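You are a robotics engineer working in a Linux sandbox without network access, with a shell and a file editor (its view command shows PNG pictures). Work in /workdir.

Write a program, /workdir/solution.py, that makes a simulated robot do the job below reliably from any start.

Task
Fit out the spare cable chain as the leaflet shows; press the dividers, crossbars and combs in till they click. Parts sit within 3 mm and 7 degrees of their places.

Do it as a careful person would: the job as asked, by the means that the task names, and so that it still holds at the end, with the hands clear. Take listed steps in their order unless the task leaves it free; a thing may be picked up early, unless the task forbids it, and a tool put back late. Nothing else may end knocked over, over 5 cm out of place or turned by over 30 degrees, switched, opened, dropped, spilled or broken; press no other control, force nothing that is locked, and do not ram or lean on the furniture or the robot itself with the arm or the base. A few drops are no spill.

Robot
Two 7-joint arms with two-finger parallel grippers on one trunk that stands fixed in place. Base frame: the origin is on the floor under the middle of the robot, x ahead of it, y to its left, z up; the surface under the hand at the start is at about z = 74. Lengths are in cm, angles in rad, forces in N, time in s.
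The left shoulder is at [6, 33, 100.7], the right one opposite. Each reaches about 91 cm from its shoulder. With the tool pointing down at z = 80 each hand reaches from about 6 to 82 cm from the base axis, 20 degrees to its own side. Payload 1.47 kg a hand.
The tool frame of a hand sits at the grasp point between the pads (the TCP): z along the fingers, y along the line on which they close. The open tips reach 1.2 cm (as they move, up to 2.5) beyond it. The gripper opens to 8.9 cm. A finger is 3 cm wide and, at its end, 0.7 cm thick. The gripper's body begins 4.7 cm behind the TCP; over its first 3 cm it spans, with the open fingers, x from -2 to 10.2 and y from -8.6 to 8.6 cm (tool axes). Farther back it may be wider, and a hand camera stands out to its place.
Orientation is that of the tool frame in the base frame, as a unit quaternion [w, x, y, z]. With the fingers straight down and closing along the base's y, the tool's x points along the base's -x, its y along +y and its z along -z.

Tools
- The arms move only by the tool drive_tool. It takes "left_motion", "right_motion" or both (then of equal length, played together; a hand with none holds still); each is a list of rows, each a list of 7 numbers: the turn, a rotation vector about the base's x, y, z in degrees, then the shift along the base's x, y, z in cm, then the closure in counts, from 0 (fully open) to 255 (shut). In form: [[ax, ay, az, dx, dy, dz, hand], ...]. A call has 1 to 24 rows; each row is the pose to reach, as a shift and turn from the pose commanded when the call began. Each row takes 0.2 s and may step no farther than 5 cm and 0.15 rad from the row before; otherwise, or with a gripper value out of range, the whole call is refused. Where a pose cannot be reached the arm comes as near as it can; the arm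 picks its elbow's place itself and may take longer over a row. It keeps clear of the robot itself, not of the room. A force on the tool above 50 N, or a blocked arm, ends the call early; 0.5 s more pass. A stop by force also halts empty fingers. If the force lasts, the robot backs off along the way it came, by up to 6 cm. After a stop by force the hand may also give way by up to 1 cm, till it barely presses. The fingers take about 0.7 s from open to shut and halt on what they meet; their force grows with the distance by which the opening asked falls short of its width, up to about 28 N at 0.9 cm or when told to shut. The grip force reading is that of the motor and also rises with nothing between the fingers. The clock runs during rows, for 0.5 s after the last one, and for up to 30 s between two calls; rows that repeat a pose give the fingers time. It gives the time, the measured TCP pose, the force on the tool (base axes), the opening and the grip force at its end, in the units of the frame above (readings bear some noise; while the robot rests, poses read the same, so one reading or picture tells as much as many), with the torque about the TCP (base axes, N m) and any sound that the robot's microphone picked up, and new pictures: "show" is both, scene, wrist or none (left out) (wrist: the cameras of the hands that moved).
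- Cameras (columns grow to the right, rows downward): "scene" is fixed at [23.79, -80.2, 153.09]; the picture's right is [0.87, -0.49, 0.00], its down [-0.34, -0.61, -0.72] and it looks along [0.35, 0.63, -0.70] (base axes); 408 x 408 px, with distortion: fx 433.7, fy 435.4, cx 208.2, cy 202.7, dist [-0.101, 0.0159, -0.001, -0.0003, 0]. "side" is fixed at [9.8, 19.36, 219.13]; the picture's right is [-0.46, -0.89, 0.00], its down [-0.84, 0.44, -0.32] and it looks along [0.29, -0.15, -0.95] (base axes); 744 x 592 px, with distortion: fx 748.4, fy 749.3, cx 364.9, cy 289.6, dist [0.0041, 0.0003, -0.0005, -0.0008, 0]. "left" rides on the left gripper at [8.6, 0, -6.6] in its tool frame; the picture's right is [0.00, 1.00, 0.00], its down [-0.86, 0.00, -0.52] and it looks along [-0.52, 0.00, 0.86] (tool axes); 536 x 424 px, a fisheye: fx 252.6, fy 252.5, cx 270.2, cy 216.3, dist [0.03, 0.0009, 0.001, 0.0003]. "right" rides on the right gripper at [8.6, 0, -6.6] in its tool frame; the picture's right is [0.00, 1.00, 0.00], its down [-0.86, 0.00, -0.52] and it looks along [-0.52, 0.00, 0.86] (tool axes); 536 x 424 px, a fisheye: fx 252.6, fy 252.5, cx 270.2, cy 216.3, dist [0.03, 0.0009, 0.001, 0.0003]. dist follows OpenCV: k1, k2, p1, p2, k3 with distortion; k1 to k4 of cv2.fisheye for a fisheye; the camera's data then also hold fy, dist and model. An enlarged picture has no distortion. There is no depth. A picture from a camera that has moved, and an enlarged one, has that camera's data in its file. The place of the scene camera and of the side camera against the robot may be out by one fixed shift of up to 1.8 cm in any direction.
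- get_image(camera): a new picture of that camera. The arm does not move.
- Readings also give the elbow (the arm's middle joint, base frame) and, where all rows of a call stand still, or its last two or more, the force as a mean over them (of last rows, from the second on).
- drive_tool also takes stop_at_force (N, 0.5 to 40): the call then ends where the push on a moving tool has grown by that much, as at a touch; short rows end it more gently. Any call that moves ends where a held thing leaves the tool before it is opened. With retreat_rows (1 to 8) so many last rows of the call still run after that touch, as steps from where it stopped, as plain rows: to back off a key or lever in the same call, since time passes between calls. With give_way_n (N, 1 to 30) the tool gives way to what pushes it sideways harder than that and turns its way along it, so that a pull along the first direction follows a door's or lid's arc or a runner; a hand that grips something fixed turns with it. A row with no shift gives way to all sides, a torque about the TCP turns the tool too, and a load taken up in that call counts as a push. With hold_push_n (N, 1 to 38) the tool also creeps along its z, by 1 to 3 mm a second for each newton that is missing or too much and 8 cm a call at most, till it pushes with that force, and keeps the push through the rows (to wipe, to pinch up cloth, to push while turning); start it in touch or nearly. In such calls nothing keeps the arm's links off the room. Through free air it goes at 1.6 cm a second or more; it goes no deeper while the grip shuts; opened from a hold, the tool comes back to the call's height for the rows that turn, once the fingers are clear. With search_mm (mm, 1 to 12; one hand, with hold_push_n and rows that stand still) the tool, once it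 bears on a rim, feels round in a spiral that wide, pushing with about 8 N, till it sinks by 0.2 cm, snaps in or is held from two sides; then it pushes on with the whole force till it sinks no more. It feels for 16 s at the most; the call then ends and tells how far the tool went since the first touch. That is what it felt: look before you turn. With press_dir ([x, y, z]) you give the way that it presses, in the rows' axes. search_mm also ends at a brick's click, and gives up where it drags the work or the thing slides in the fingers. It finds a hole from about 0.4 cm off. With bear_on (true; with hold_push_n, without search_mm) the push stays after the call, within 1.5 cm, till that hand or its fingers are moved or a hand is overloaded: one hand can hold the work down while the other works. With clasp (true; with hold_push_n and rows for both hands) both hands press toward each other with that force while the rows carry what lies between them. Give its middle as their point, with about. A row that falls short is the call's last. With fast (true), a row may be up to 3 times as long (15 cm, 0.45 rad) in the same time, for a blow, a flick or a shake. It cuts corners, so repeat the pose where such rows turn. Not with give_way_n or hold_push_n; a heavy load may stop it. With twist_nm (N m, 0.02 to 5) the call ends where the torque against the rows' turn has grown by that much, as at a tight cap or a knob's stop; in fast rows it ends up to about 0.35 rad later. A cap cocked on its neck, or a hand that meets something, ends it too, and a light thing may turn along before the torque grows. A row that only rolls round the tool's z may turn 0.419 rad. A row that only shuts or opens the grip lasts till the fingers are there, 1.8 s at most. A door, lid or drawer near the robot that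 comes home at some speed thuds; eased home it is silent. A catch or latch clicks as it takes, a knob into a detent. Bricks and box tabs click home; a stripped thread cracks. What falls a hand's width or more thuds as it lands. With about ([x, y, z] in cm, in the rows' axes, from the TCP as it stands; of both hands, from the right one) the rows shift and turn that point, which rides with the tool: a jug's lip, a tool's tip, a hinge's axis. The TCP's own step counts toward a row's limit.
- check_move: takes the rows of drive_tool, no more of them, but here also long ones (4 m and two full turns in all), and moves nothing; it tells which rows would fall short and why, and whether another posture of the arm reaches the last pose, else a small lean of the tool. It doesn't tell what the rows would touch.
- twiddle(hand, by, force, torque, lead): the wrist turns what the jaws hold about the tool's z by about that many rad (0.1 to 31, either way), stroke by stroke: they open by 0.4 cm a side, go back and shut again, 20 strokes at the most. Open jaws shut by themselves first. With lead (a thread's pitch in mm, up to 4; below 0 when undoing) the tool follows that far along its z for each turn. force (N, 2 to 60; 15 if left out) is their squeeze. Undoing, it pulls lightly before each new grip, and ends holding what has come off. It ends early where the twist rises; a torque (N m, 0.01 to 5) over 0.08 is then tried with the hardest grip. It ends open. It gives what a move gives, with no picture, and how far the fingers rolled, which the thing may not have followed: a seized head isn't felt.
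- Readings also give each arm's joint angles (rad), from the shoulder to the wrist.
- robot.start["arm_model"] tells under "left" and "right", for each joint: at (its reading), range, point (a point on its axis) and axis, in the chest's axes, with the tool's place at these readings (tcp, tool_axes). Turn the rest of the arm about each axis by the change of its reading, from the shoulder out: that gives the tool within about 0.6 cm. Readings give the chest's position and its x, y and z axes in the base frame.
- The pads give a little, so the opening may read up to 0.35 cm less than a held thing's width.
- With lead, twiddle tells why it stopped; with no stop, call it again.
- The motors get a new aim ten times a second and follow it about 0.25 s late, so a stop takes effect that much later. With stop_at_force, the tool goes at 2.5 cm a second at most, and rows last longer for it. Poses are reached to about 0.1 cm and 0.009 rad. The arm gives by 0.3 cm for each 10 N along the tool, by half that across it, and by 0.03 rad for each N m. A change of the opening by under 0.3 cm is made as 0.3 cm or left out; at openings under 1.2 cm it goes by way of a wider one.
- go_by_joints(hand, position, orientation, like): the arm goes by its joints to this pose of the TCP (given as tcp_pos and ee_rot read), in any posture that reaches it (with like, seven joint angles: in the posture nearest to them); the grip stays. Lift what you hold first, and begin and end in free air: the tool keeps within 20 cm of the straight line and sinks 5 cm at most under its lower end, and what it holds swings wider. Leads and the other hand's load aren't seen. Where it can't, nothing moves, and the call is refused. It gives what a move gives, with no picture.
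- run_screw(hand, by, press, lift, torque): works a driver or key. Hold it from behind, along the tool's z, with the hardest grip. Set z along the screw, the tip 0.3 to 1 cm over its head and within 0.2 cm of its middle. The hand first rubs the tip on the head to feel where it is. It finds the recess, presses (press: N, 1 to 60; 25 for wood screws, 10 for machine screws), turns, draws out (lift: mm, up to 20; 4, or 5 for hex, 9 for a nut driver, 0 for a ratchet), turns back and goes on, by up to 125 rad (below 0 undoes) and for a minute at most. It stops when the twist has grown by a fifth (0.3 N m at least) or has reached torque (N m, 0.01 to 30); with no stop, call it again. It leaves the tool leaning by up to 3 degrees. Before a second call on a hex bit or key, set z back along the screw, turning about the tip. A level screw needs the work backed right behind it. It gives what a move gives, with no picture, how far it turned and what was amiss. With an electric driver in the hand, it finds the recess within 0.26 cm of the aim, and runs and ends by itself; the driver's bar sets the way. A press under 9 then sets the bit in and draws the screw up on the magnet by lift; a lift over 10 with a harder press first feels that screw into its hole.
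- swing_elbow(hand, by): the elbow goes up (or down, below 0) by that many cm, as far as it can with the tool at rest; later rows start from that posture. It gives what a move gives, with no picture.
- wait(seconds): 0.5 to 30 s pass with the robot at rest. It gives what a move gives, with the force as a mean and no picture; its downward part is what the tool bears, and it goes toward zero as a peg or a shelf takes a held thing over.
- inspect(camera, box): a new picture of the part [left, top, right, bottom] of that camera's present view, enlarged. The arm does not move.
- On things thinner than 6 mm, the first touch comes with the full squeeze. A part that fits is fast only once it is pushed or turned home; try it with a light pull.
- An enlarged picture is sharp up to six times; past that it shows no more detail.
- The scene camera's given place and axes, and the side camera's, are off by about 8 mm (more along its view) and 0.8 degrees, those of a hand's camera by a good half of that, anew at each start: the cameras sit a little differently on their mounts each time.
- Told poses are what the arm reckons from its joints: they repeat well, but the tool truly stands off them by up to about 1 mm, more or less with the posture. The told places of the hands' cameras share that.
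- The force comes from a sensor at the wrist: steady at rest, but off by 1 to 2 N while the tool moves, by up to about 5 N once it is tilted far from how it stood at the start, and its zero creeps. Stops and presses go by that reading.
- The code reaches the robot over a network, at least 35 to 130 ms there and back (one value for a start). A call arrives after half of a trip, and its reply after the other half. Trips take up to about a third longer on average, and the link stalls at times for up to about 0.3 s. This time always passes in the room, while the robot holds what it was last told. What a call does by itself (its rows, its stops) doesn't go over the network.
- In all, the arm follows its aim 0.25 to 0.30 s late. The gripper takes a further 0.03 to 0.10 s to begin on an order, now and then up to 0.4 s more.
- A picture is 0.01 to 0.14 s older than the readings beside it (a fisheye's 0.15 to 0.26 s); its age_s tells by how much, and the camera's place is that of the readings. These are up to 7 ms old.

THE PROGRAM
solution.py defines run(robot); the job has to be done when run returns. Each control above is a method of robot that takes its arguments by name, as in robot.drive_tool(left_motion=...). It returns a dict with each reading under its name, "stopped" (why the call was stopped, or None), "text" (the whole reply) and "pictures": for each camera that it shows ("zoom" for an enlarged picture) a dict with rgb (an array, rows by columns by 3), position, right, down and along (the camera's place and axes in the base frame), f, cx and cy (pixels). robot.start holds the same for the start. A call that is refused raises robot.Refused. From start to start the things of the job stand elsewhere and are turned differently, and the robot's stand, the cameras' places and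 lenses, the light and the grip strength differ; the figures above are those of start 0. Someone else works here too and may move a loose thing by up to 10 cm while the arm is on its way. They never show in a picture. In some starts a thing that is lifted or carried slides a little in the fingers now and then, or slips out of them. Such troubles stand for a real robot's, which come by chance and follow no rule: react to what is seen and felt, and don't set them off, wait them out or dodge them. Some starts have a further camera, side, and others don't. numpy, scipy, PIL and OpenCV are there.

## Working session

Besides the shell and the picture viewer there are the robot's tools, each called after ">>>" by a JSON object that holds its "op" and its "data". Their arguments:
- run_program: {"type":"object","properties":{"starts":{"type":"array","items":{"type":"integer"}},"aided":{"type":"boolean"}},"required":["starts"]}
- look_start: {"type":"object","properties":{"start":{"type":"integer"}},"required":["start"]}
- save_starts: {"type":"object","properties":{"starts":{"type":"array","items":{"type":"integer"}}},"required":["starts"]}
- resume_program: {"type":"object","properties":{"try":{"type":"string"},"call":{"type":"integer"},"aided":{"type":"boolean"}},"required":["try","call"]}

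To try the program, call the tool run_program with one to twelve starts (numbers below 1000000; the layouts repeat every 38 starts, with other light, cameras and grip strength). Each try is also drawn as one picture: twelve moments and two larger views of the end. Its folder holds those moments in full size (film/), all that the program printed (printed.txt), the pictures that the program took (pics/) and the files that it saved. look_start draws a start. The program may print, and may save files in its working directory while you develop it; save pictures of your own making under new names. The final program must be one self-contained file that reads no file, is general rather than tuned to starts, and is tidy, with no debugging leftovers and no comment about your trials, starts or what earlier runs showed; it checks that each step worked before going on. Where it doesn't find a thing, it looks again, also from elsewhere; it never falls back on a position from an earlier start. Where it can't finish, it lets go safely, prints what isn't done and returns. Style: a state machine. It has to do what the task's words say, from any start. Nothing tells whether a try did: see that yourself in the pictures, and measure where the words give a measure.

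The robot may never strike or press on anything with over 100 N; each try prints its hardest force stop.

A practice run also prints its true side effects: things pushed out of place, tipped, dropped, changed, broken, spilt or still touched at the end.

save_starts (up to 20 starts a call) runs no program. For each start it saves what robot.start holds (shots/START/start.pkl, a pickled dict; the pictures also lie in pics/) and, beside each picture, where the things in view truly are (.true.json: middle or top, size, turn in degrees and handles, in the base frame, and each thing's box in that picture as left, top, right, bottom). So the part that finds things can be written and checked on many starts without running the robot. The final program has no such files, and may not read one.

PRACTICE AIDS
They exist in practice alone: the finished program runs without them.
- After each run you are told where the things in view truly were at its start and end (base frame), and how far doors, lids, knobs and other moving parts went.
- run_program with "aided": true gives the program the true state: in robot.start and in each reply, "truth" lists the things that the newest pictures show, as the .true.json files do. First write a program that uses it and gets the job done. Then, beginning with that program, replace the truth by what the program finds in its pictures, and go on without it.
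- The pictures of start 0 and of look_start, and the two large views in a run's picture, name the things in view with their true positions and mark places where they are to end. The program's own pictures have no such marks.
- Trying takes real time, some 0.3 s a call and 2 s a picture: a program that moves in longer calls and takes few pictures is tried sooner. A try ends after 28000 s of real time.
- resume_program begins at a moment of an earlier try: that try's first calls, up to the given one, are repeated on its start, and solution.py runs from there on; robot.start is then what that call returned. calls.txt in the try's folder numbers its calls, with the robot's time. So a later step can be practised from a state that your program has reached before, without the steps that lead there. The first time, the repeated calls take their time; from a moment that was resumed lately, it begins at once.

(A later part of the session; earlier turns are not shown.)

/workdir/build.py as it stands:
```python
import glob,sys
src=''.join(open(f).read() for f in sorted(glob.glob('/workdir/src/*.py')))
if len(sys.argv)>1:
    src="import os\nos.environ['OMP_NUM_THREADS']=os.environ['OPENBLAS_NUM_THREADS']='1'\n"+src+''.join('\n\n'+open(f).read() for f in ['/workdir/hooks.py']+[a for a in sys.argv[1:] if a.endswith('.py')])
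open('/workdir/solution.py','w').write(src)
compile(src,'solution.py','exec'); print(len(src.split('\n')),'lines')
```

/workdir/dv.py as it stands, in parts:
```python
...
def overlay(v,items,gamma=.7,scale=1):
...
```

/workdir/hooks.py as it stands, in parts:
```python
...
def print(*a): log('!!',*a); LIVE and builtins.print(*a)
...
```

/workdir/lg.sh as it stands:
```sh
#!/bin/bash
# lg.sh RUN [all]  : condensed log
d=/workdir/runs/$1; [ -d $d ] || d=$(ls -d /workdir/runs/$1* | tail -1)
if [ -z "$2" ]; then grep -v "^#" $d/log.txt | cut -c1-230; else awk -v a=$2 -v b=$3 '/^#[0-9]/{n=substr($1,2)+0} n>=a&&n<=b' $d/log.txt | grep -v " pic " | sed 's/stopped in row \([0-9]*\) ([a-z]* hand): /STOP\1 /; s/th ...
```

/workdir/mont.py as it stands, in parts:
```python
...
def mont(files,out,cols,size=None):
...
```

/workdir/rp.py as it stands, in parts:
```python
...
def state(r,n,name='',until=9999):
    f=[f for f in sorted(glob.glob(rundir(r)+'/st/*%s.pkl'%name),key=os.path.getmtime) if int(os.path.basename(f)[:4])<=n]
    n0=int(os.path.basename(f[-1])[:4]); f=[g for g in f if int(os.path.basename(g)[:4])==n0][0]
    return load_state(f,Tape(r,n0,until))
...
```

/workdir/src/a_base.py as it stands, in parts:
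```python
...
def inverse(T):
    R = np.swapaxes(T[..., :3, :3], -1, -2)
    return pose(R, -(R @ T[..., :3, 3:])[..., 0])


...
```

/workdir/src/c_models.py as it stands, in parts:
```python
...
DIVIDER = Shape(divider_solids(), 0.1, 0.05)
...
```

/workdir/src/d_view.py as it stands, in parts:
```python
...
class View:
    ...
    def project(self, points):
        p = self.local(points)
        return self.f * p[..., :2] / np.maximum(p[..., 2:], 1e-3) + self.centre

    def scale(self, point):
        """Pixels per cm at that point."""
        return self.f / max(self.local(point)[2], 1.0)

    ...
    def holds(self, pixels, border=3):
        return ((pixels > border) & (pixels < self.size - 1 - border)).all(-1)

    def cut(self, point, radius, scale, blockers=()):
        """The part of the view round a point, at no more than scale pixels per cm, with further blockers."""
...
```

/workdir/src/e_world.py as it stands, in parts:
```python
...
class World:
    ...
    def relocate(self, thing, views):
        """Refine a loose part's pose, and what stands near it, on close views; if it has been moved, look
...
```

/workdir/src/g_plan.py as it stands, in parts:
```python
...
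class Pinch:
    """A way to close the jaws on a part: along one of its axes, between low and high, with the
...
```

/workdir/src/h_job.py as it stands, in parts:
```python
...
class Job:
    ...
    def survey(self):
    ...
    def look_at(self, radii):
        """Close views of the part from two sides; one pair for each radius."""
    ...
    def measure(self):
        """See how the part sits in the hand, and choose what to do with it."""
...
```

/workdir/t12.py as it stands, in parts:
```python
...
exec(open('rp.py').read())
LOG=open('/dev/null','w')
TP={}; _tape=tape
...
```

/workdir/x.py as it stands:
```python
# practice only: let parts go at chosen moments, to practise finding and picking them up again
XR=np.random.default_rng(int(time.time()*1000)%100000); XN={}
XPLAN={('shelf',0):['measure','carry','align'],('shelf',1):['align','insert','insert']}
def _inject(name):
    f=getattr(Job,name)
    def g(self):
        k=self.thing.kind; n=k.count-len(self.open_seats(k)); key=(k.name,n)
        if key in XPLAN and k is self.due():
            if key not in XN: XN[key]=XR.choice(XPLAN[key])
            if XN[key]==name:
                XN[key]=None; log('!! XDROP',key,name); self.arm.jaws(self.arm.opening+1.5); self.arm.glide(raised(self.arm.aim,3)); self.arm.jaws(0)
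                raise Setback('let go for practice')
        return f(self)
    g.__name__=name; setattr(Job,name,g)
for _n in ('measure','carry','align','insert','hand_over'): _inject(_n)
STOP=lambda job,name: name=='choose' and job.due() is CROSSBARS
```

>>> {"op": "run_program", "data": {"starts": [44,49,51,64,68,72], "aided": true}}

```text
start 44: the program ran to its end; ended at 1372 s after 1404 calls; force stops 0; side effects: none; picture: runs/029_start44/film.png
truly, at the start (base frame, cm): chain shelf middle [66.8, -29.2, 76.1], turned -90.0 degrees; chain shelf middle [66.8, -35.8, 76.1], turned -90.0 degrees; chain divider middle [78.1, -32.2, 74.4], turned -32.0 degrees; chain divider middle [35.8, -34.7, 74.4], turned -140.0 degrees; chain divider middle [45.1, -12.9, 74.4], turned -3.0 degrees; chain divider middle [65.5, -19.3, 74.4], turned 3.0 degrees; chain crossbar middle [53.6, 28.4, 74.7], turned 23.0 degrees; chain crossbar middle [40.6, 18.0, 74.7], turned -103.0 degrees; chain crossbar middle [72.2, 21.8, 74.7], turned 17.0 degrees; chain crossbar middle [63.6, 32.7, 74.7], turned -162.0 degrees; chain crossbar middle [29.4, 29.2, 74.7], turned 2.0 degrees; tie comb middle [40.2, 1.7, 74.6], turned 1.0 degrees; tie comb middle [52.3, -23.0, 74.6], turned -63.0 degrees; divider holder middle [60.0, -32.5, 74.9], turned -90.0 degrees; comb holder middle [71.0, 0.0, 74.8], turned -90.0 degrees
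truly, at the end (base frame, cm): chain shelf middle [66.8, -29.2, 76.1], turned -90.0 degrees; chain shelf middle [66.8, -35.8, 76.1], turned -90.0 degrees; chain divider middle [58.3, 6.2, 76.8], turned -90.0 degrees; chain divider middle [54.7, 6.2, 76.8], turned 90.0 degrees; chain divider middle [58.3, -6.2, 76.8], turned -90.0 degrees; chain divider middle [19.7, -9.4, 74.4], turned -140.0 degrees; chain crossbar middle [53.6, 28.4, 74.7], turned 23.0 degrees; chain crossbar middle [40.6, 18.0, 74.7], turned -103.0 degrees; chain crossbar middle [72.2, 21.8, 74.7], turned 17.0 degrees; chain crossbar middle [63.6, 32.7, 74.7], turned -162.0 degrees; chain crossbar middle [29.4, 29.2, 74.7], turned 2.0 degrees; tie comb middle [40.2, 1.7, 74.6], turned 1.0 degrees; tie comb middle [52.3, -23.0, 74.6], turned -63.0 degrees; divider holder middle [60.0, -32.5, 74.9], turned -90.0 degrees
measure: the divider is not seen in the hand
measure: the divider is not seen in the hand
measure: the divider is not seen in the hand
lay: the right arm was stopped: stopped (right hand): the held thing left the tool; the commanded pose is now the measured one
locate: the divider is not where it was
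locate: the divider is not where it was
locate: the divider is not where it was
locate: the divider is not where it was
locate: the divider is not where it was
locate: the divider is not where it was
locate: the divider is not where it was
locate: the divider is not where it was
locate: the divider is not where it was
locate: the divider is not where it was
locate: the divider is not where it was
locate: the divider is not where it was
locate: the divider is not where it was
locate: the divider is not where it was
locate: the divider is not where it was
locate: the divider is not where it was
Not done: 1 x divider
Not done: 2 x shelf
Not done: 5 x crossbar
Not done: 2 x comb

start 49: the program ran to its end; ended at 950 s after 822 calls; force stops 0; side effects: none; picture: runs/029_start49/film.png
truly, at the start (base frame, cm): chain shelf middle [64.0, -19.1, 76.1], turned -91.0 degrees; chain shelf middle [63.9, -25.7, 76.1], turned -91.0 degrees; chain divider middle [41.4, -4.9, 74.4], turned -110.0 degrees; chain divider middle [79.4, -7.1, 74.4], turned 177.0 degrees; chain divider middle [72.6, -2.9, 74.4], turned 155.0 degrees; chain divider middle [69.2, -24.8, 74.9], turned -69.0 degrees; chain crossbar middle [49.7, 41.4, 74.7], turned 86.0 degrees; chain crossbar middle [72.3, 32.7, 74.7], turned 97.0 degrees; chain crossbar middle [50.9, 47.0, 74.7], turned 86.0 degrees; chain crossbar middle [70.6, 49.1, 74.7], turned -91.0 degrees; chain crossbar middle [67.6, 41.1, 74.7], turned 110.0 degrees; tie comb middle [75.1, 57.0, 74.6], turned -50.0 degrees; tie comb middle [39.6, 16.5, 74.6], turned -26.0 degrees; divider holder middle [57.1, -22.3, 74.9], turned -91.0 degrees; comb holder middle [71.0, 15.0, 74.8], turned -90.0 degrees
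truly, at the end (base frame, cm): chain shelf middle [58.4, 1.8, 75.4], turned 83.0 degrees; chain shelf middle [63.9, -25.7, 76.1], turned -91.0 degrees; chain divider middle [58.3, 21.2, 76.8], turned 90.0 degrees; chain divider middle [54.7, 21.2, 76.8], turned 90.0 degrees; chain divider middle [58.3, 8.8, 76.8], turned 90.0 degrees; chain divider middle [54.7, 8.8, 76.8], turned 91.0 degrees; chain crossbar middle [49.7, 41.4, 74.7], turned 86.0 degrees; chain crossbar middle [72.3, 32.7, 74.7], turned 97.0 degrees; chain crossbar middle [50.9, 47.0, 74.7], turned 86.0 degrees; chain crossbar middle [70.6, 49.1, 74.7], turned -91.0 degrees; chain crossbar middle [67.6, 41.1, 74.7], turned 110.0 degrees; tie comb middle [75.1, 57.0, 74.6], turned -50.0 degrees; tie comb middle [39.6, 16.5, 74.6], turned -26.0 degrees; divider holder middle [57.1, -22.3, 74.9], turned -91.0 degrees
carry: let go for practice
decide: no way to get at the shelf
decide: no way to get at the shelf
decide: no way to get at the shelf
decide: no way to get at the shelf
decide: no way to get at the shelf
decide: no way to get at the shelf
decide: no way to get at the shelf
decide: no way to get at the shelf
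decide: no way to get at the shelf
decide: no way to get at the shelf
decide: no way to get at the shelf
decide: no way to get at the shelf
decide: no way to get at the shelf
decide: no way to get at the shelf
decide: no way to get at the shelf
decide: no way to get at the shelf
decide: no way to get at the shelf
decide: no way to get at the shelf
Not done: 2 x shelf
Not done: 5 x crossbar
Not done: 2 x comb

start 51: the program ran to its end; ended at 1031 s after 825 calls; force stops 0; side effects: none; picture: runs/029_start51/film.png
truly, at the start (base frame, cm): chain shelf middle [69.3, -28.0, 76.1], turned -95.0 degrees; chain shelf middle [68.7, -34.6, 76.1], turned -95.0 degrees; chain divider middle [44.0, 4.2, 74.4], turned -150.0 degrees; chain divider middle [30.6, -17.1, 74.4], turned -103.0 degrees; chain divider middle [77.3, -5.5, 74.4], turned -3.0 degrees; chain divider middle [59.9, -48.2, 74.4], turned 62.0 degrees; chain crossbar middle [34.1, 25.8, 74.7], turned 72.0 degrees; chain crossbar middle [45.8, 31.1, 74.7], turned 179.0 degrees; chain crossbar middle [58.1, 41.7, 74.7], turned 57.0 degrees; chain crossbar middle [77.7, 25.0, 74.7], turned 96.0 degrees; chain crossbar middle [62.4, 25.7, 74.7], turned -83.0 degrees; tie comb middle [72.9, 15.6, 74.6], turned -87.0 degrees; tie comb middle [70.6, -16.9, 74.6], turned 67.0 degrees; divider holder middle [62.2, -30.7, 74.9], turned -95.0 degrees; comb holder middle [71.0, 0.0, 74.8], turned -90.0 degrees
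truly, at the end (base frame, cm): chain shelf middle [69.3, -28.0, 76.1], turned -95.0 degrees; chain shelf middle [68.7, -34.6, 76.1], turned -95.0 degrees; chain divider middle [58.3, -6.2, 76.8], turned -90.0 degrees; chain divider middle [58.3, 6.2, 76.8], turned 90.0 degrees; chain divider middle [52.8, -8.2, 75.3], turned 180.0 degrees; chain divider middle [54.7, 6.2, 76.8], turned -90.0 degrees; chain crossbar middle [34.1, 25.8, 74.7], turned 72.0 degrees; chain crossbar middle [45.8, 31.1, 74.7], turned 179.0 degrees; chain crossbar middle [58.1, 41.7, 74.7], turned 57.0 degrees; chain crossbar middle [77.7, 25.0, 74.7], turned 96.0 degrees; chain crossbar middle [62.4, 25.7, 74.7], turned -83.0 degrees; tie comb middle [72.9, 15.6, 74.6], turned -87.0 degrees; tie comb middle [70.6, -16.9, 74.6], turned 67.0 degrees; divider holder middle [62.2, -30.7, 74.9], turned -95.0 degrees
carry: the right arm was stopped: stopped (right hand): the held thing left the tool; the commanded pose is now the measured one
decide: no way to get at the divider
nudge: the left arm fell 0.4 cm and 0 degrees short
decide: no way to get at the divider
decide: no way to get at the divider
decide: no way to get at the divider
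decide: no way to get at the divider
decide: no way to get at the divider
decide: no way to get at the divider
decide: no way to get at the divider
decide: no way to get at the divider
decide: no way to get at the divider
decide: no way to get at the divider
decide: no way to get at the divider
decide: no way to get at the divider
Not done: 1 x divider
Not done: 2 x shelf
Not done: 5 x crossbar
Not done: 2 x comb

start 64: the program ran to its end; ended at 491 s after 444 calls; force stops 0; side effects: none; picture: runs/029_start64/film.png
truly, at the start (base frame, cm): chain shelf middle [74.6, -23.0, 76.1], turned -92.0 degrees; chain shelf middle [74.4, -29.6, 76.1], turned -92.0 degrees; chain divider middle [48.7, -5.0, 74.4], turned 81.0 degrees; chain divider middle [40.0, -14.1, 74.4], turned 80.0 degrees; chain divider middle [79.6, -14.8, 74.4], turned 55.0 degrees; chain divider middle [39.8, 1.5, 74.4], turned -21.0 degrees; chain crossbar middle [45.4, 46.0, 74.7], turned -103.0 degrees; chain crossbar middle [45.4, 18.8, 74.7], turned 51.0 degrees; chain crossbar middle [65.8, 37.0, 74.7], turned 16.0 degrees; chain crossbar middle [63.2, 53.3, 74.7], turned -86.0 degrees; chain crossbar middle [79.1, 48.7, 74.7], turned 173.0 degrees; tie comb middle [72.9, 42.0, 74.6], turned -177.0 degrees; tie comb middle [79.2, 30.1, 74.6], turned 151.0 degrees
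truly, at the end (base frame, cm): chain shelf middle [74.6, -23.0, 76.1], turned -92.0 degrees; chain shelf middle [74.4, -29.6, 76.1], turned -92.0 degrees; chain divider middle [59.7, 16.2, 76.8], turned 90.0 degrees; chain divider middle [63.3, 16.2, 76.8], turned -90.0 degrees; chain divider middle [63.3, 3.8, 76.8], turned -90.0 degrees; chain divider middle [58.0, 1.1, 76.6], turned -144.0 degrees; chain crossbar middle [45.4, 46.0, 74.7], turned -103.0 degrees; chain crossbar middle [45.4, 18.8, 74.7], turned 51.0 degrees; chain crossbar middle [65.8, 37.0, 74.7], turned 16.0 degrees; chain crossbar middle [63.2, 53.3, 74.7], turned -86.0 degrees; chain crossbar middle [79.1, 48.7, 74.7], turned 173.0 degrees; tie comb middle [72.9, 42.0, 74.6], turned -177.0 degrees; tie comb middle [79.2, 30.1, 74.6], turned 151.0 degrees; divider holder middle [67.7, -26.1, 74.9], turned -92.0 degrees
align: the left arm was stopped: stopped in row 1 (left hand): the held thing left the tool; the commanded pose is now the measured one
Not done: 1 x divider
Not done: 2 x shelf
Not done: 5 x crossbar
Not done: 2 x comb

start 68: the program ran to its end; ended at 753 s after 624 calls; force stops 0; side effects: none; picture: runs/029_start68/film.png
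truly, at the start (base frame, cm): chain shelf middle [66.8, -24.2, 76.1], turned -90.0 degrees; chain shelf middle [66.8, -30.8, 76.1], turned -90.0 degrees; chain divider middle [30.1, -12.6, 74.4], turned 150.0 degrees; chain divider middle [75.7, -20.2, 74.4], turned 75.0 degrees; chain divider middle [65.9, -40.6, 74.4], turned -152.0 degrees; chain divider middle [34.9, -10.5, 74.4], turned 0.0 degrees; chain crossbar middle [39.6, 0.3, 74.7], turned -105.0 degrees; chain crossbar middle [80.4, 26.5, 74.7], turned -66.0 degrees; chain crossbar middle [35.2, 33.9, 74.7], turned 128.0 degrees; chain crossbar middle [65.2, 40.8, 74.7], turned -107.0 degrees; chain crossbar middle [79.1, 35.9, 74.7], turned 67.0 degrees; tie comb middle [40.1, 24.3, 74.6], turned -81.0 degrees; tie comb middle [56.1, 19.5, 75.8], turned 36.0 degrees; divider holder middle [60.0, -27.5, 74.9], turned -90.0 degrees
truly, at the end (base frame, cm): chain shelf middle [56.6, -1.2, 77.4], turned 90.0 degrees; chain shelf middle [56.6, 11.2, 77.4], turned 90.0 degrees; chain divider middle [58.3, -1.2, 76.8], turned 90.0 degrees; chain divider middle [54.7, -1.2, 76.8], turned -90.0 degrees; chain divider middle [58.3, 11.2, 76.8], turned 90.0 degrees; chain divider middle [54.7, 11.2, 76.8], turned 90.0 degrees; chain crossbar middle [39.6, 0.3, 74.7], turned -105.0 degrees; chain crossbar middle [80.4, 26.5, 74.7], turned -66.0 degrees; chain crossbar middle [35.2, 33.9, 74.7], turned 128.0 degrees; chain crossbar middle [65.2, 40.8, 74.7], turned -107.0 degrees; chain crossbar middle [79.1, 35.9, 74.7], turned 67.0 degrees; tie comb middle [40.1, 24.3, 74.6], turned -81.0 degrees; tie comb middle [38.1, -24.1, 74.6], turned 30.0 degrees; comb holder middle [71.0, 5.0, 74.8], turned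 -90.0 degrees; divider holder middle [60.0, -27.5, 74.9], turned -90.0 degrees; cable chain leaflet middle [90.0, 0.1, 87.3], turned -93.0 degrees
measure: let go for practice
align: let go for practice
Not done: 5 x crossbar
Not done: 2 x comb

start 72: the program ran to its end; ended at 487 s after 490 calls; force stops 0; side effects: none; picture: runs/029_start72/film.png
truly, at the start (base frame, cm): chain shelf middle [77.4, -12.0, 76.1], turned -89.0 degrees; chain shelf middle [77.5, -18.6, 76.1], turned -89.0 degrees; chain divider middle [70.5, 13.3, 74.6], turned -158.0 degrees; chain divider middle [62.1, -33.3, 74.4], turned -171.0 degrees; chain divider middle [50.5, -28.2, 74.4], turned 39.0 degrees; chain divider middle [58.5, 3.9, 75.5], turned -10.0 degrees; chain crossbar middle [42.4, 40.8, 74.7], turned -72.0 degrees; chain crossbar middle [55.3, 47.9, 74.7], turned -46.0 degrees; chain crossbar middle [46.8, 59.4, 74.7], turned -102.0 degrees; chain crossbar middle [43.0, 23.0, 74.7], turned -99.0 degrees; chain crossbar middle [71.1, 57.9, 74.7], turned 136.0 degrees; tie comb middle [89.1, 43.9, 74.6], turned 91.0 degrees; tie comb middle [46.7, 12.2, 74.6], turned 25.0 degrees
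truly, at the end (base frame, cm): chain shelf middle [77.4, -12.0, 76.1], turned -89.0 degrees; chain shelf middle [77.5, -18.6, 76.1], turned -89.0 degrees; chain divider middle [70.5, 13.3, 74.6], turned -158.0 degrees; chain divider middle [62.1, -33.3, 74.4], turned -171.0 degrees; chain divider middle [50.5, -28.2, 74.4], turned 39.0 degrees; chain divider middle [57.9, 4.8, 75.3], turned 0.0 degrees; chain crossbar middle [42.4, 40.8, 74.7], turned -72.0 degrees; chain crossbar middle [55.3, 47.9, 74.7], turned -46.0 degrees; chain crossbar middle [46.8, 59.4, 74.7], turned -102.0 degrees; chain crossbar middle [43.0, 23.0, 74.7], turned -99.0 degrees; chain crossbar middle [71.1, 57.9, 74.7], turned 136.0 degrees; tie comb middle [89.1, 43.9, 74.6], turned 91.0 degrees; tie comb middle [46.7, 12.2, 74.6], turned 25.0 degrees
pick: the jaws shut to 3.8 cm on the divider, not to 4.4
decide: no way to get at the divider
decide: no way to get at the divider
decide: no way to get at the divider
decide: no way to get at the divider
decide: no way to get at the divider
decide: no way to get at the divider
decide: no way to get at the divider
decide: no way to get at the divider
decide: no way to get at the divider
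decide: no way to get at the divider
decide: no way to get at the divider
decide: no way to get at the divider
decide: no way to get at the divider
decide: no way to get at the divider
decide: no way to get at the divider
decide: no way to get at the divider
decide: no way to get at the divider
decide: no way to get at the divider
Not done: 4 x divider
Not done: 2 x shelf
Not done: 5 x crossbar
Not done: 2 x comb
```

```bash
cd /workdir; for r in 44 64; do echo "--- $r"; ./lg.sh 029_start$r | cut -c1-250 | awk '/^!!/&&!f{f=1; for(i=NR-9;i<NR;i++) print a[i]} {a[NR]=$0} f&&n++<34'; done
```

```text
--- 44
    refit_chain True 0.79 n354 moved [-0.08  0.02  0.02] now [56.44  0.06 73.99] r[0. 0. 0.] (0.1s)
    relocate True 0.81 d[-0.1  -0.06 -0.01] r[-0.   0.  -0.7] at [ 65.42 -19.27  74.46] tilt 97 truth-d [ 0.08 -0.03 -0.06] tilt 97 (0.3s)
== decide divider call 265 cpu 32 setbacks 0
    pick right lay pinch3 cost 13.3 gap 1.3 tilt 7 bite 0.16 (0.4s)
    nudge ('cost 2.7', 'right', array([ 0., -4.]), 'tilt 7', 'moves', array([ 0.4, -2.9]), 'turn 11') (1.5s)
== pick divider call 265 cpu 34 setbacks 0
    verify 0.79 n264 d[ 0.08  0.02 -0.  ] r[ 0.2 -0.2  0.6] truth-d [ 0.   -0.05 -0.06] tilt 97 (0.0s)
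== measure divider call 276 cpu 34 setbacks 0
    see 0.39 n219 d[-0.    0.03 -0.  ] r[-0.4 -0.   0.4] hold [-0.04  0.01  2.11] truth-d [-0.16 -0.02  0.09] tilt 88 (0.3s)
!! measure: the divider is not seen in the hand
== recover divider call 278 cpu 35 setbacks 1
== measure divider call 278 cpu 35 setbacks 1
    see 0.38 n219 d[-0.    0.03 -0.  ] r[-0.4 -0.   0.3] hold [-0.04  0.    2.11] truth-d [-0.16 -0.02  0.09] tilt 88 (0.2s)
!! measure: the divider is not seen in the hand
== recover divider call 279 cpu 35 setbacks 2
== measure divider call 279 cpu 35 setbacks 2
    see 0.39 n219 d[-0.    0.03 -0.  ] r[-0.4 -0.   0.4] hold [-0.04  0.    2.11] truth-d [-0.16 -0.02  0.09] tilt 88 (0.3s)
!! measure: the divider is not seen in the hand
== recover divider call 280 cpu 35 setbacks 3
== lay divider call 280 cpu 35 setbacks 3
!! lay: the right arm was stopped: stopped (right hand): the held thing left the tool; the commanded pose is now the measured one
== recover divider call 281 cpu 35 setbacks 4
== lay divider call 281 cpu 35 setbacks 4
== locate divider call 286 cpu 36 setbacks 4.5
    relocate False 0.81 d[0. 0. 0.] r[0. 0. 0.] at [34.   -9.97 74.47] tilt 97 truth-d [-14.3    0.57  -0.07] tilt 97 (0.7s)
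    relocate False 0.81 d[0. 0. 0.] r[0. 0. 0.] at [34.   -9.97 74.47] tilt 97 truth-d [-14.3    0.57  -0.07] tilt 97 (0.7s)
    update ('[56.44  0.06 73.99] r[0. 0. 0.]', 15, '') (0.1s)
!! locate: the divider is not where it was
== recover divider call 300 cpu 37 setbacks 5.5
== choose divider call 300 cpu 37 setbacks 5.5
== survey  call 300 cpu 37 setbacks 5.5
    update ('[56.44  0.06 73.99] r[0. 0. 0.]', 16, 'leafl [90.5 -0.8 74. ] 0.75 | divid [ 60.  -32.5  74. ] 0.79 | shelf [ 66.7 -35.7  76.1] 0.89 | shelf [ 66.8 -29.1  76.1] 0.85 | comb [40.3  1.8 74.6] 0.75 | cross [40.7 18.  74.
== choose  call 350 cpu 41 setbacks 5.5
== locate divider call 350 cpu 41 setbacks 5.5
    relocate False 0.67 d[0. 0. 0.] r[0. 0. 0.] at [28.02 30.89 75.32] tilt 77 truth-d [ 26.68 -24.69   1.48] tilt 0 (0.8s)
    relocate False 0.67 d[0. 0. 0.] r[0. 0. 0.] at [28.02 30.89 75.32] tilt 77 truth-d [ 26.68 -24.69   1.48] tilt 0 (0.7s)
    update ('[56.44  0.06 73.99] r[0. 0. 0.]', 15, '') (0.1s)
!! locate: the divider is not where it was
== recover divider call 364 cpu 43 setbacks 6.5
== choose divider call 364 cpu 43 setbacks 6.5
== survey  call 364 cpu 43 setbacks 6.5
    update ('[56.44  0.06 73.99] r[0. 0. 0.]', 16, 'leafl [90.5 -0.8 74. ] 0.75 | divid [ 60.  -32.5  74. ] 0.79 | shelf [ 66.7 -35.7  76.1] 0.89 | shelf [ 66.8 -29.1  76.1] 0.85 | comb [40.3  1.8 74.6] 0.75 | cross [40.7 18.  74.
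== choose  call 413 cpu 46 setbacks 6.5
--- 64
    verify 0.84 n264 d[ 0.01 -0.02 -0.06] r[ 0.   0.5 -0.2] truth-d [0.03 0.05 0.03] tilt 97 (0.0s)
== measure divider call 272 cpu 38 setbacks 0
    see 0.78 n214 d[ 0.   -0.01 -0.01] r[-0.2  0.  -0.1] hold [-2.37 -0.    2.22] truth-d [0.03 0.   0.07] tilt 97 (0.1s)
== hand_over divider call 274 cpu 39 setbacks 0
    see 0.82 n215 d[-0.01 -0.   -0.  ] r[-0.4  0.  -0.2] hold [-2.38  0.01  2.23] truth-d [-0.03 -0.2   0.01] tilt 52 (0.1s)
== measure divider call 290 cpu 39 setbacks 0
    see 0.68 n79 d[-0.   -0.01  0.09] r[-0.  0. -0.] hold [-0.   -0.01  2.47] truth-d [0.01 0.01 0.06] tilt 52 (0.1s)
== carry divider call 292 cpu 39 setbacks 0
== align divider call 293 cpu 39 setbacks 0
!! align: the left arm was stopped: stopped in row 1 (left hand): the held thing left the tool; the commanded pose is now the measured one
== recover divider call 294 cpu 39 setbacks 1
== choose  call 294 cpu 39 setbacks 1
== survey  call 294 cpu 39 setbacks 1
    update ('[61.52 10.02 73.99] r[ 0.   0.  -0.1]', 15, 'leafl [95.   5.9 74. ] 0.72 | divid [ 67.7 -26.   74. ] 0.74 | comb  [76.2 10.  74. ] 0.59 | shelf [ 74.5 -22.9  76.1] 0.86 | shelf [ 74.4 -29.5  76.1] 0.80 | comb [79.1 30
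== choose  call 343 cpu 41 setbacks 1
== survey  call 343 cpu 41 setbacks 1
    update ('[61.52 10.02 73.99] r[ 0.   0.  -0.1]', 15, 'leafl [95.   5.9 74. ] 0.72 | divid [ 67.7 -26.   74. ] 0.74 | comb  [76.2 10.  74. ] 0.59 | shelf [ 74.5 -22.9  76.1] 0.86 | shelf [ 74.4 -29.5  76.1] 0.80 | comb [79.1 30
== choose  call 393 cpu 43 setbacks 1
== survey  call 393 cpu 43 setbacks 1
    update ('[61.52 10.02 73.99] r[ 0.   0.  -0.1]', 15, 'leafl [95.   5.9 74. ] 0.72 | divid [ 67.7 -26.   74. ] 0.74 | comb  [76.2 10.  74. ] 0.59 | shelf [ 74.5 -22.9  76.1] 0.86 | shelf [ 74.4 -29.5  76.1] 0.80 | comb [79.1 30
== choose  call 443 cpu 44 setbacks 1
== finish  call 443 cpu 44 setbacks 1
!! Not done: 1 x divider
!! Not done: 2 x shelf
!! Not done: 5 x crossbar
!! Not done: 2 x comb
END cpu 44 calls 444 pics 144 clicks 3
```

```bash
cd /workdir && for r in 51 72; do echo "--- $r"; ./lg.sh 029_start$r | grep -E "^(== (nudge|lay|pick|let_go|carry|hand)|    (nudge|pick|reloc|see)|!!)" | cut -c1-190 | awk '/^!!/&&!f{f=1; for(i=NR-7;i<NR;i++) print a[i]} {a[NR]=$0} f&&n++<32'; done
```

```text
--- 51
    pick left pass pinch0 cost 4.1 gap 1.3 tilt 1 bite 0.93 (6.9s)
== pick divider call 284 cpu 47 setbacks 0.5
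    see 0.82 n213 d[-0.02  0.03 -0.02] r[-0.2  0.1  0.1] hold [-2.44  0.01  2.22] truth-d [-0.05  0.01  0.06] tilt 97 (0.1s)
== hand_over divider call 297 cpu 47 setbacks 0.5
    see 0.72 n214 d[-0.03  0.02 -0.02] r[0.  0.  0.2] hold [-2.45  0.    2.22] truth-d [-0.01  0.01 -0.04] tilt 71 (0.1s)
    see 0.79 n76 d[ 0.01 -0.    0.21] r[0.  0.2 0. ] hold [ 0.01 -0.    2.58] truth-d [ 0.02 -0.03  0.07] tilt 71 (0.1s)
== carry divider call 316 cpu 48 setbacks 0.5
!! carry: the right arm was stopped: stopped (right hand): the held thing left the tool; the commanded pose is now the measured one
    relocate True 0.77 d[-0.06 -0.11 -0.12] r[-14.3   0.5   0.4] at [53.16 -7.61 75.37] tilt 74 truth-d [ 0.14 -0.09  0.03] tilt 73 (1.5s)
    pick None (0.0s)
    nudge ('cost 28.7', 'left', array([-0.5, -1.9]), 'tilt 16', 'moves', array([ 0.1, -0.6]), 'turn 14') (1.2s)
== nudge divider call 374 cpu 53 setbacks 1.5
    relocate True 0.76 d[-0.26 -0.2  -0.22] r[-5.3  0.3  9.1] at [53.02 -8.36 75.15] tilt 79 truth-d [ 0.08 -0.04  0.15] tilt 79 (1.4s)
    pick None (0.0s)
    nudge None (0.8s)
!! decide: no way to get at the divider
    relocate True 0.76 d[-0.  -0.   0.1] r[-0.2  0.1 -0. ] at [53.01 -8.36 75.24] tilt 80 truth-d [ 0.09 -0.04  0.06] tilt 79 (0.6s)
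    pick None (0.0s)
    nudge ('cost 7.6', 'left', array([0., 2.]), 'tilt 15', 'moves', array([0.1, 1.4]), 'turn 7') (1.0s)
== nudge divider call 406 cpu 58 setbacks 3.0
    relocate True 0.77 d[-0.   -0.95 -0.29] r[ 3.1  0.6 -2. ] at [53.16 -7.85 75.27] tilt 76 truth-d [ 0.14 -0.05  0.13] tilt 76 (1.2s)
    pick None (0.0s)
    nudge ('cost 29.2', 'right', array([1.7, 1. ]), 'tilt 17', 'moves', array([0.7, 0. ]), 'turn 22') (1.1s)
== nudge divider call 430 cpu 61 setbacks 3.5
    relocate True 0.72 d[-0.61 -0.41 -0.03] r[-6.9 -1.4 22.9] at [53.25 -8.24 75.41] tilt 83 truth-d [ 0.05 -0.06 -0.11] tilt 78 (1.4s)
    pick None (0.0s)
    nudge ('cost 6.6', 'right', array([0.5, 1.9]), 'tilt 4', 'moves', array([0. , 1.2]), 'turn 4') (1.1s)
== nudge divider call 450 cpu 64 setbacks 4.0
    relocate True 0.69 d[-0.08 -1.19 -0.04] r[-0.1  1.8 -7.1] at [53.21 -8.21 75.45] tilt 83 truth-d [ 0.09  0.01 -0.15] tilt 78 (1.7s)
    pick None (0.0s)
    nudge ('cost 7.6', 'left', array([0., 2.]), 'tilt 9', 'moves', array([0. , 1.4]), 'turn 5') (1.1s)
== nudge divider call 470 cpu 67 setbacks 4.5
!! nudge: the left arm fell 0.4 cm and 0 degrees short
    relocate True 0.66 d[-0.03 -0.02 -0.  ] r[-1.3 -0.7 -0.2] at [53.18 -8.23 75.45] tilt 84 truth-d [ 0.12  0.03 -0.15] tilt 78 (0.6s)
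    pick None (0.0s)
    nudge ('cost 8.0', 'left', array([0., 2.]), 'tilt 2', 'moves', array([0.1, 1.2]), 'turn 3') (1.2s)
== nudge divider call 485 cpu 69 setbacks 5.5
    relocate True 0.78 d[-0.1  -0.58 -0.17] r[ 9.9  1.8 -1.3] at [53.21 -7.67 75.28] tilt 74 truth-d [ 0.09 -0.03  0.12] tilt 74 (0.9s)
    pick None (0.0s)
--- 72
    pick None (0.0s)
    nudge ('cost 28.4', 'left', array([-1.4,  1.4]), 'tilt 6', 'moves', array([-0.2,  0.7]), 'turn 2') (1.2s)
== nudge divider call 103 cpu 14 setbacks 0.5
    relocate True 0.66 d[-0.04  0.06  0.23] r[15.4  5.4 -1.1] at [57.88  4.73 75.53] tilt 86 truth-d [ 0.12 -0.13 -0.23] tilt 78 (2.1s)
    pick left lay pinch3 cost 15.4 gap 0.8 tilt 11 bite 0.16 (0.2s)
    nudge ('cost 7.6', 'right', array([ 0., -2.]), 'tilt 14', 'moves', array([ 0. , -1.1]), 'turn 2') (1.2s)
== pick divider call 124 cpu 17 setbacks 1.0
!! pick: the jaws shut to 3.8 cm on the divider, not to 4.4
    relocate True 0.64 d[ 0.    0.1  -0.11] r[-3.6  1.5  2.4] at [57.88  4.83 75.42] tilt 83 truth-d [ 0.12 -0.13 -0.12] tilt 78 (1.8s)
    pick None (0.0s)
    nudge None (1.0s)
!! decide: no way to get at the divider
    relocate True 0.69 d[ 0.03  0.03 -0.29] r[-1.6 -5.5  1.5] at [57.91  4.86 75.13] tilt 81 truth-d [ 0.09 -0.16  0.17] tilt 78 (0.6s)
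    pick None (0.0s)
    nudge ('cost 32.6', 'left', array([-0.5, -1.9]), 'tilt 6', 'moves', array([-0.1, -0. ]), 'turn 4') (1.1s)
== nudge divider call 151 cpu 23 setbacks 3.0
    relocate True 0.65 d[-0.02  0.01 -0.08] r[ 1.5 -2.6  0.1] at [57.8   4.84 75.23] tilt 82 truth-d [ 0.1  -0.04  0.07] tilt 79 (0.6s)
    pick None (0.0s)
    nudge None (0.8s)
!! decide: no way to get at the divider
    relocate True 0.66 d[ 0.01 -0.01 -0.  ] r[ 0.1 -0.4  0.1] at [57.82  4.83 75.23] tilt 82 truth-d [ 0.08 -0.03  0.07] tilt 79 (0.6s)
    pick None (0.0s)
    nudge None (0.9s)
!! decide: no way to get at the divider
    relocate True 0.67 d[ 0.01  0.01 -0.02] r[-0.5  0.3  0. ] at [57.83  4.84 75.21] tilt 82 truth-d [ 0.07 -0.04  0.09] tilt 79 (0.6s)
    pick None (0.0s)
    nudge None (0.9s)
!! decide: no way to get at the divider
    relocate True 0.70 d[ 0.   -0.01 -0.04] r[-0.1  0.3 -0.1] at [57.83  4.83 75.17] tilt 82 truth-d [ 0.07 -0.03  0.13] tilt 79 (0.6s)
    pick None (0.0s)
    nudge None (0.8s)
!! decide: no way to get at the divider
    relocate True 0.66 d[-0.01  0.    0.05] r[ 0.4 -0.5  0.1] at [57.83  4.83 75.22] tilt 82 truth-d [ 0.07 -0.03  0.08] tilt 79 (0.7s)
    pick None (0.0s)
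    nudge None (1.1s)
!! decide: no way to get at the divider
    relocate True 0.65 d[-0.01  0.01  0.05] r[ 0.3 -0.4  0. ] at [57.82  4.84 75.26] tilt 82 truth-d [ 0.08 -0.04  0.04] tilt 79 (0.7s)
    pick None (0.0s)
    nudge None (1.0s)
```

```bash
cd /workdir && cat > t.py <<'E'
exec(open('rp.py').read())
LOG=open('/dev/null','w')
ims=[]
def grab(r,n):
    job=state(r,n,'locate'); V=next(job.look_at((5,))); job.world.relocate(job.thing,V); th=job.thing
    for v in V:
        c=v.cut(th.place,5.5,99); ims.append(overlay(c,[(th.shape,th.T)] if v is V[1] else [],.55,380/c.size.max())[:380,:380])
    builtins.print(r,(inverse(job.world.chain)@th.T).round(2))
grab('029_51',800); grab('029_72',400); grab('029_49',700); grab('028_23',102)
mont(ims,'v/a.png',4)
E
python t.py
```

```text
029_51 [[ 1.    0.01 -0.   -3.66]
 [-0.    0.2   0.98 -8.2 ]
 [ 0.01 -0.98  0.2   1.32]
 [ 0.    0.    0.    1.  ]]
029_72 [[ -1.     0.03  -0.01  -3.54]
 [  0.    -0.12  -0.99 -10.24]
 [ -0.03  -0.99   0.12   1.29]
 [  0.     0.     0.     1.  ]]
029_49 [[  0.08  -1.     0.01   1.78]
 [  1.     0.08   0.   -13.55]
 [ -0.     0.01   1.     1.15]
 [  0.     0.     0.     1.  ]]
028_23 [[ 0.17  0.21  0.96 -0.16]
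 [ 0.87  0.43 -0.25 -4.31]
 [-0.47  0.88 -0.11  1.34]
 [ 0.    0.    0.    1.  ]]
```

View /workdir/v/a.png

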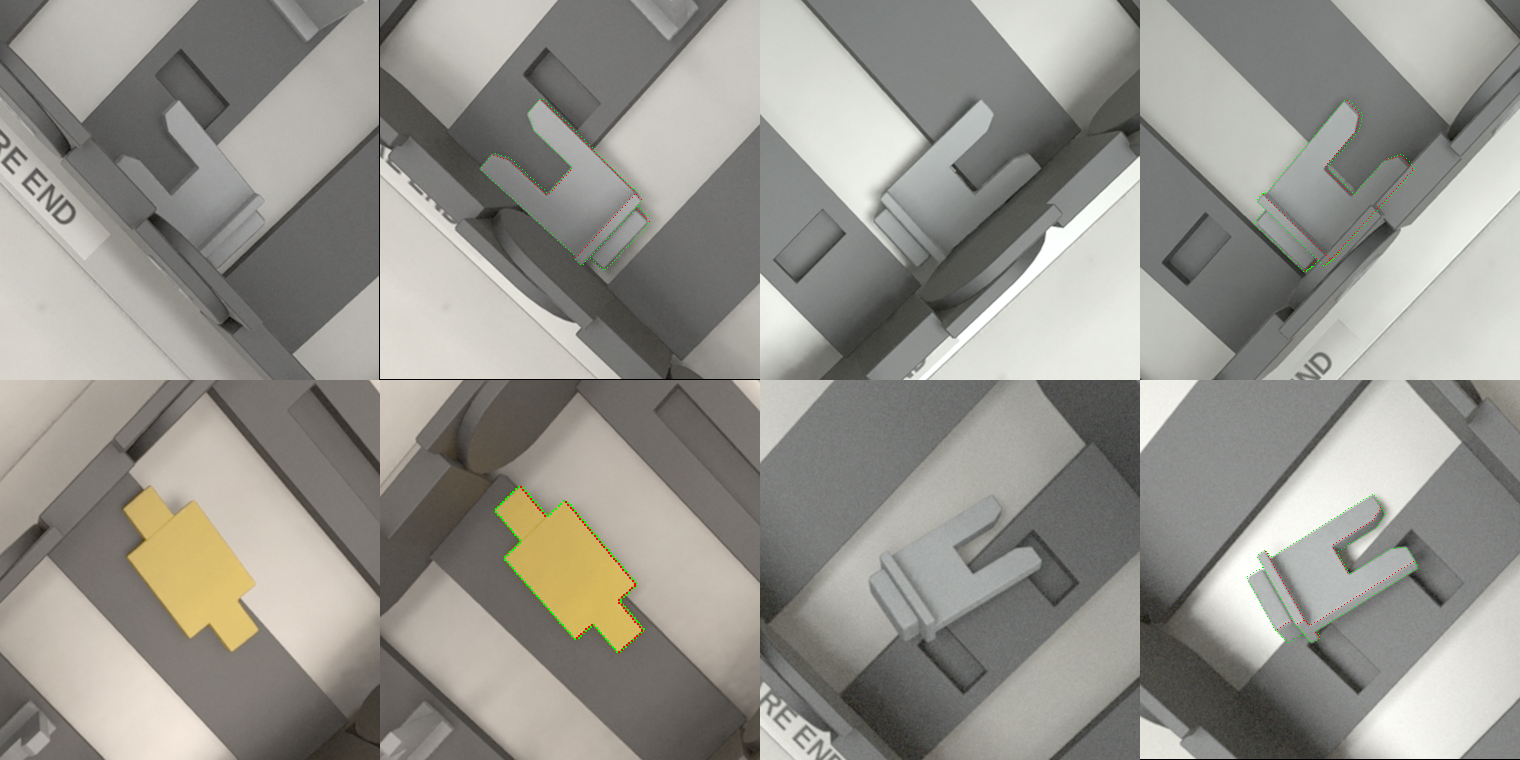

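```bash
cd /workdir && cat rs.sh; cat > t.py <<'E'
exec(open('rp.py').read())
LOG=open('/dev/null','w')
ims=[]
def surv(r,n,P,k=4,rad=7):
    job=state(r,n,'survey'); V=[]
    World.update=lambda self,views: V.extend(views)
    job.survey(); P=np.array(P)
    vs=sorted([v for v in V if v.holds(v.project(P),10)],key=lambda v:-v.scale(P))[:k]
    builtins.print(r,len(vs))
    for v in vs:
        c=v.cut(P,rad,99); ims.append(overlay(c,[],.6,380/c.size.max())[:380,:380])
    return V
surv('029_64',294,[58,1.1,76.6]); V=surv('029_44',300,[19.7,-9.4,74.4],2,12)
job=state('029_44',276,'measure'); _s=Pinch.see; G=[]
def see(self,view,hold,c):
    r=_s(self,view,hold,c); G[:]=[view,r]; return r
Pinch.see=see
try: job.arm.measure()
except Setback: pass
v,r=G; ims.append(overlay(v,[(DIVIDER,r.T)],.7,380/v.size.max())[:380,:380])
ims.append(cv2.resize(cv2.imread(glob.glob('runs/029_start44/film/*')[0]),(380,380)))
mont(ims,'v/a.png',4)
E
python t.py; ls runs/029_start44/film runs/029_start44/pics | head -30
```

```text
#!/bin/bash
# rs.sh RUN CALL STATE CAP : build a resume version
cat > x.py <<EOT
RESUME='/workdir/runs/$1/st/$(printf %04d $2)_$3.pkl'; CAP=$4
_ls=load_state
def load_state(p,r):
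    j=_ls(p,r); j.setbacks=0
    for t in j.world.things: t.setbacks=0
    return j
$5
EOT
ls /workdir/runs/$1/st/$(printf %04d $2)_$3.pkl && python build.py x.py
029_64 4
029_44 2
runs/029_start44/film:
00_0s.png
01_47s.png
02_97s.png
03_153s.png
04_218s.png
05_342s.png
06_475s.png
07_687s.png
08_805s.png
09_991s.png
10_1157s.png
11_1372s.png

runs/029_start44/pics:
000_left.json
000_left.png
000_right.json
000_right.png
000_scene.json
000_scene.png
000_side.json
000_side.png
006_zoom.json
006_zoom.png
010_zoom.json
010_zoom.png
013_zoom.json
013_zoom.png
014_zoom.json
```

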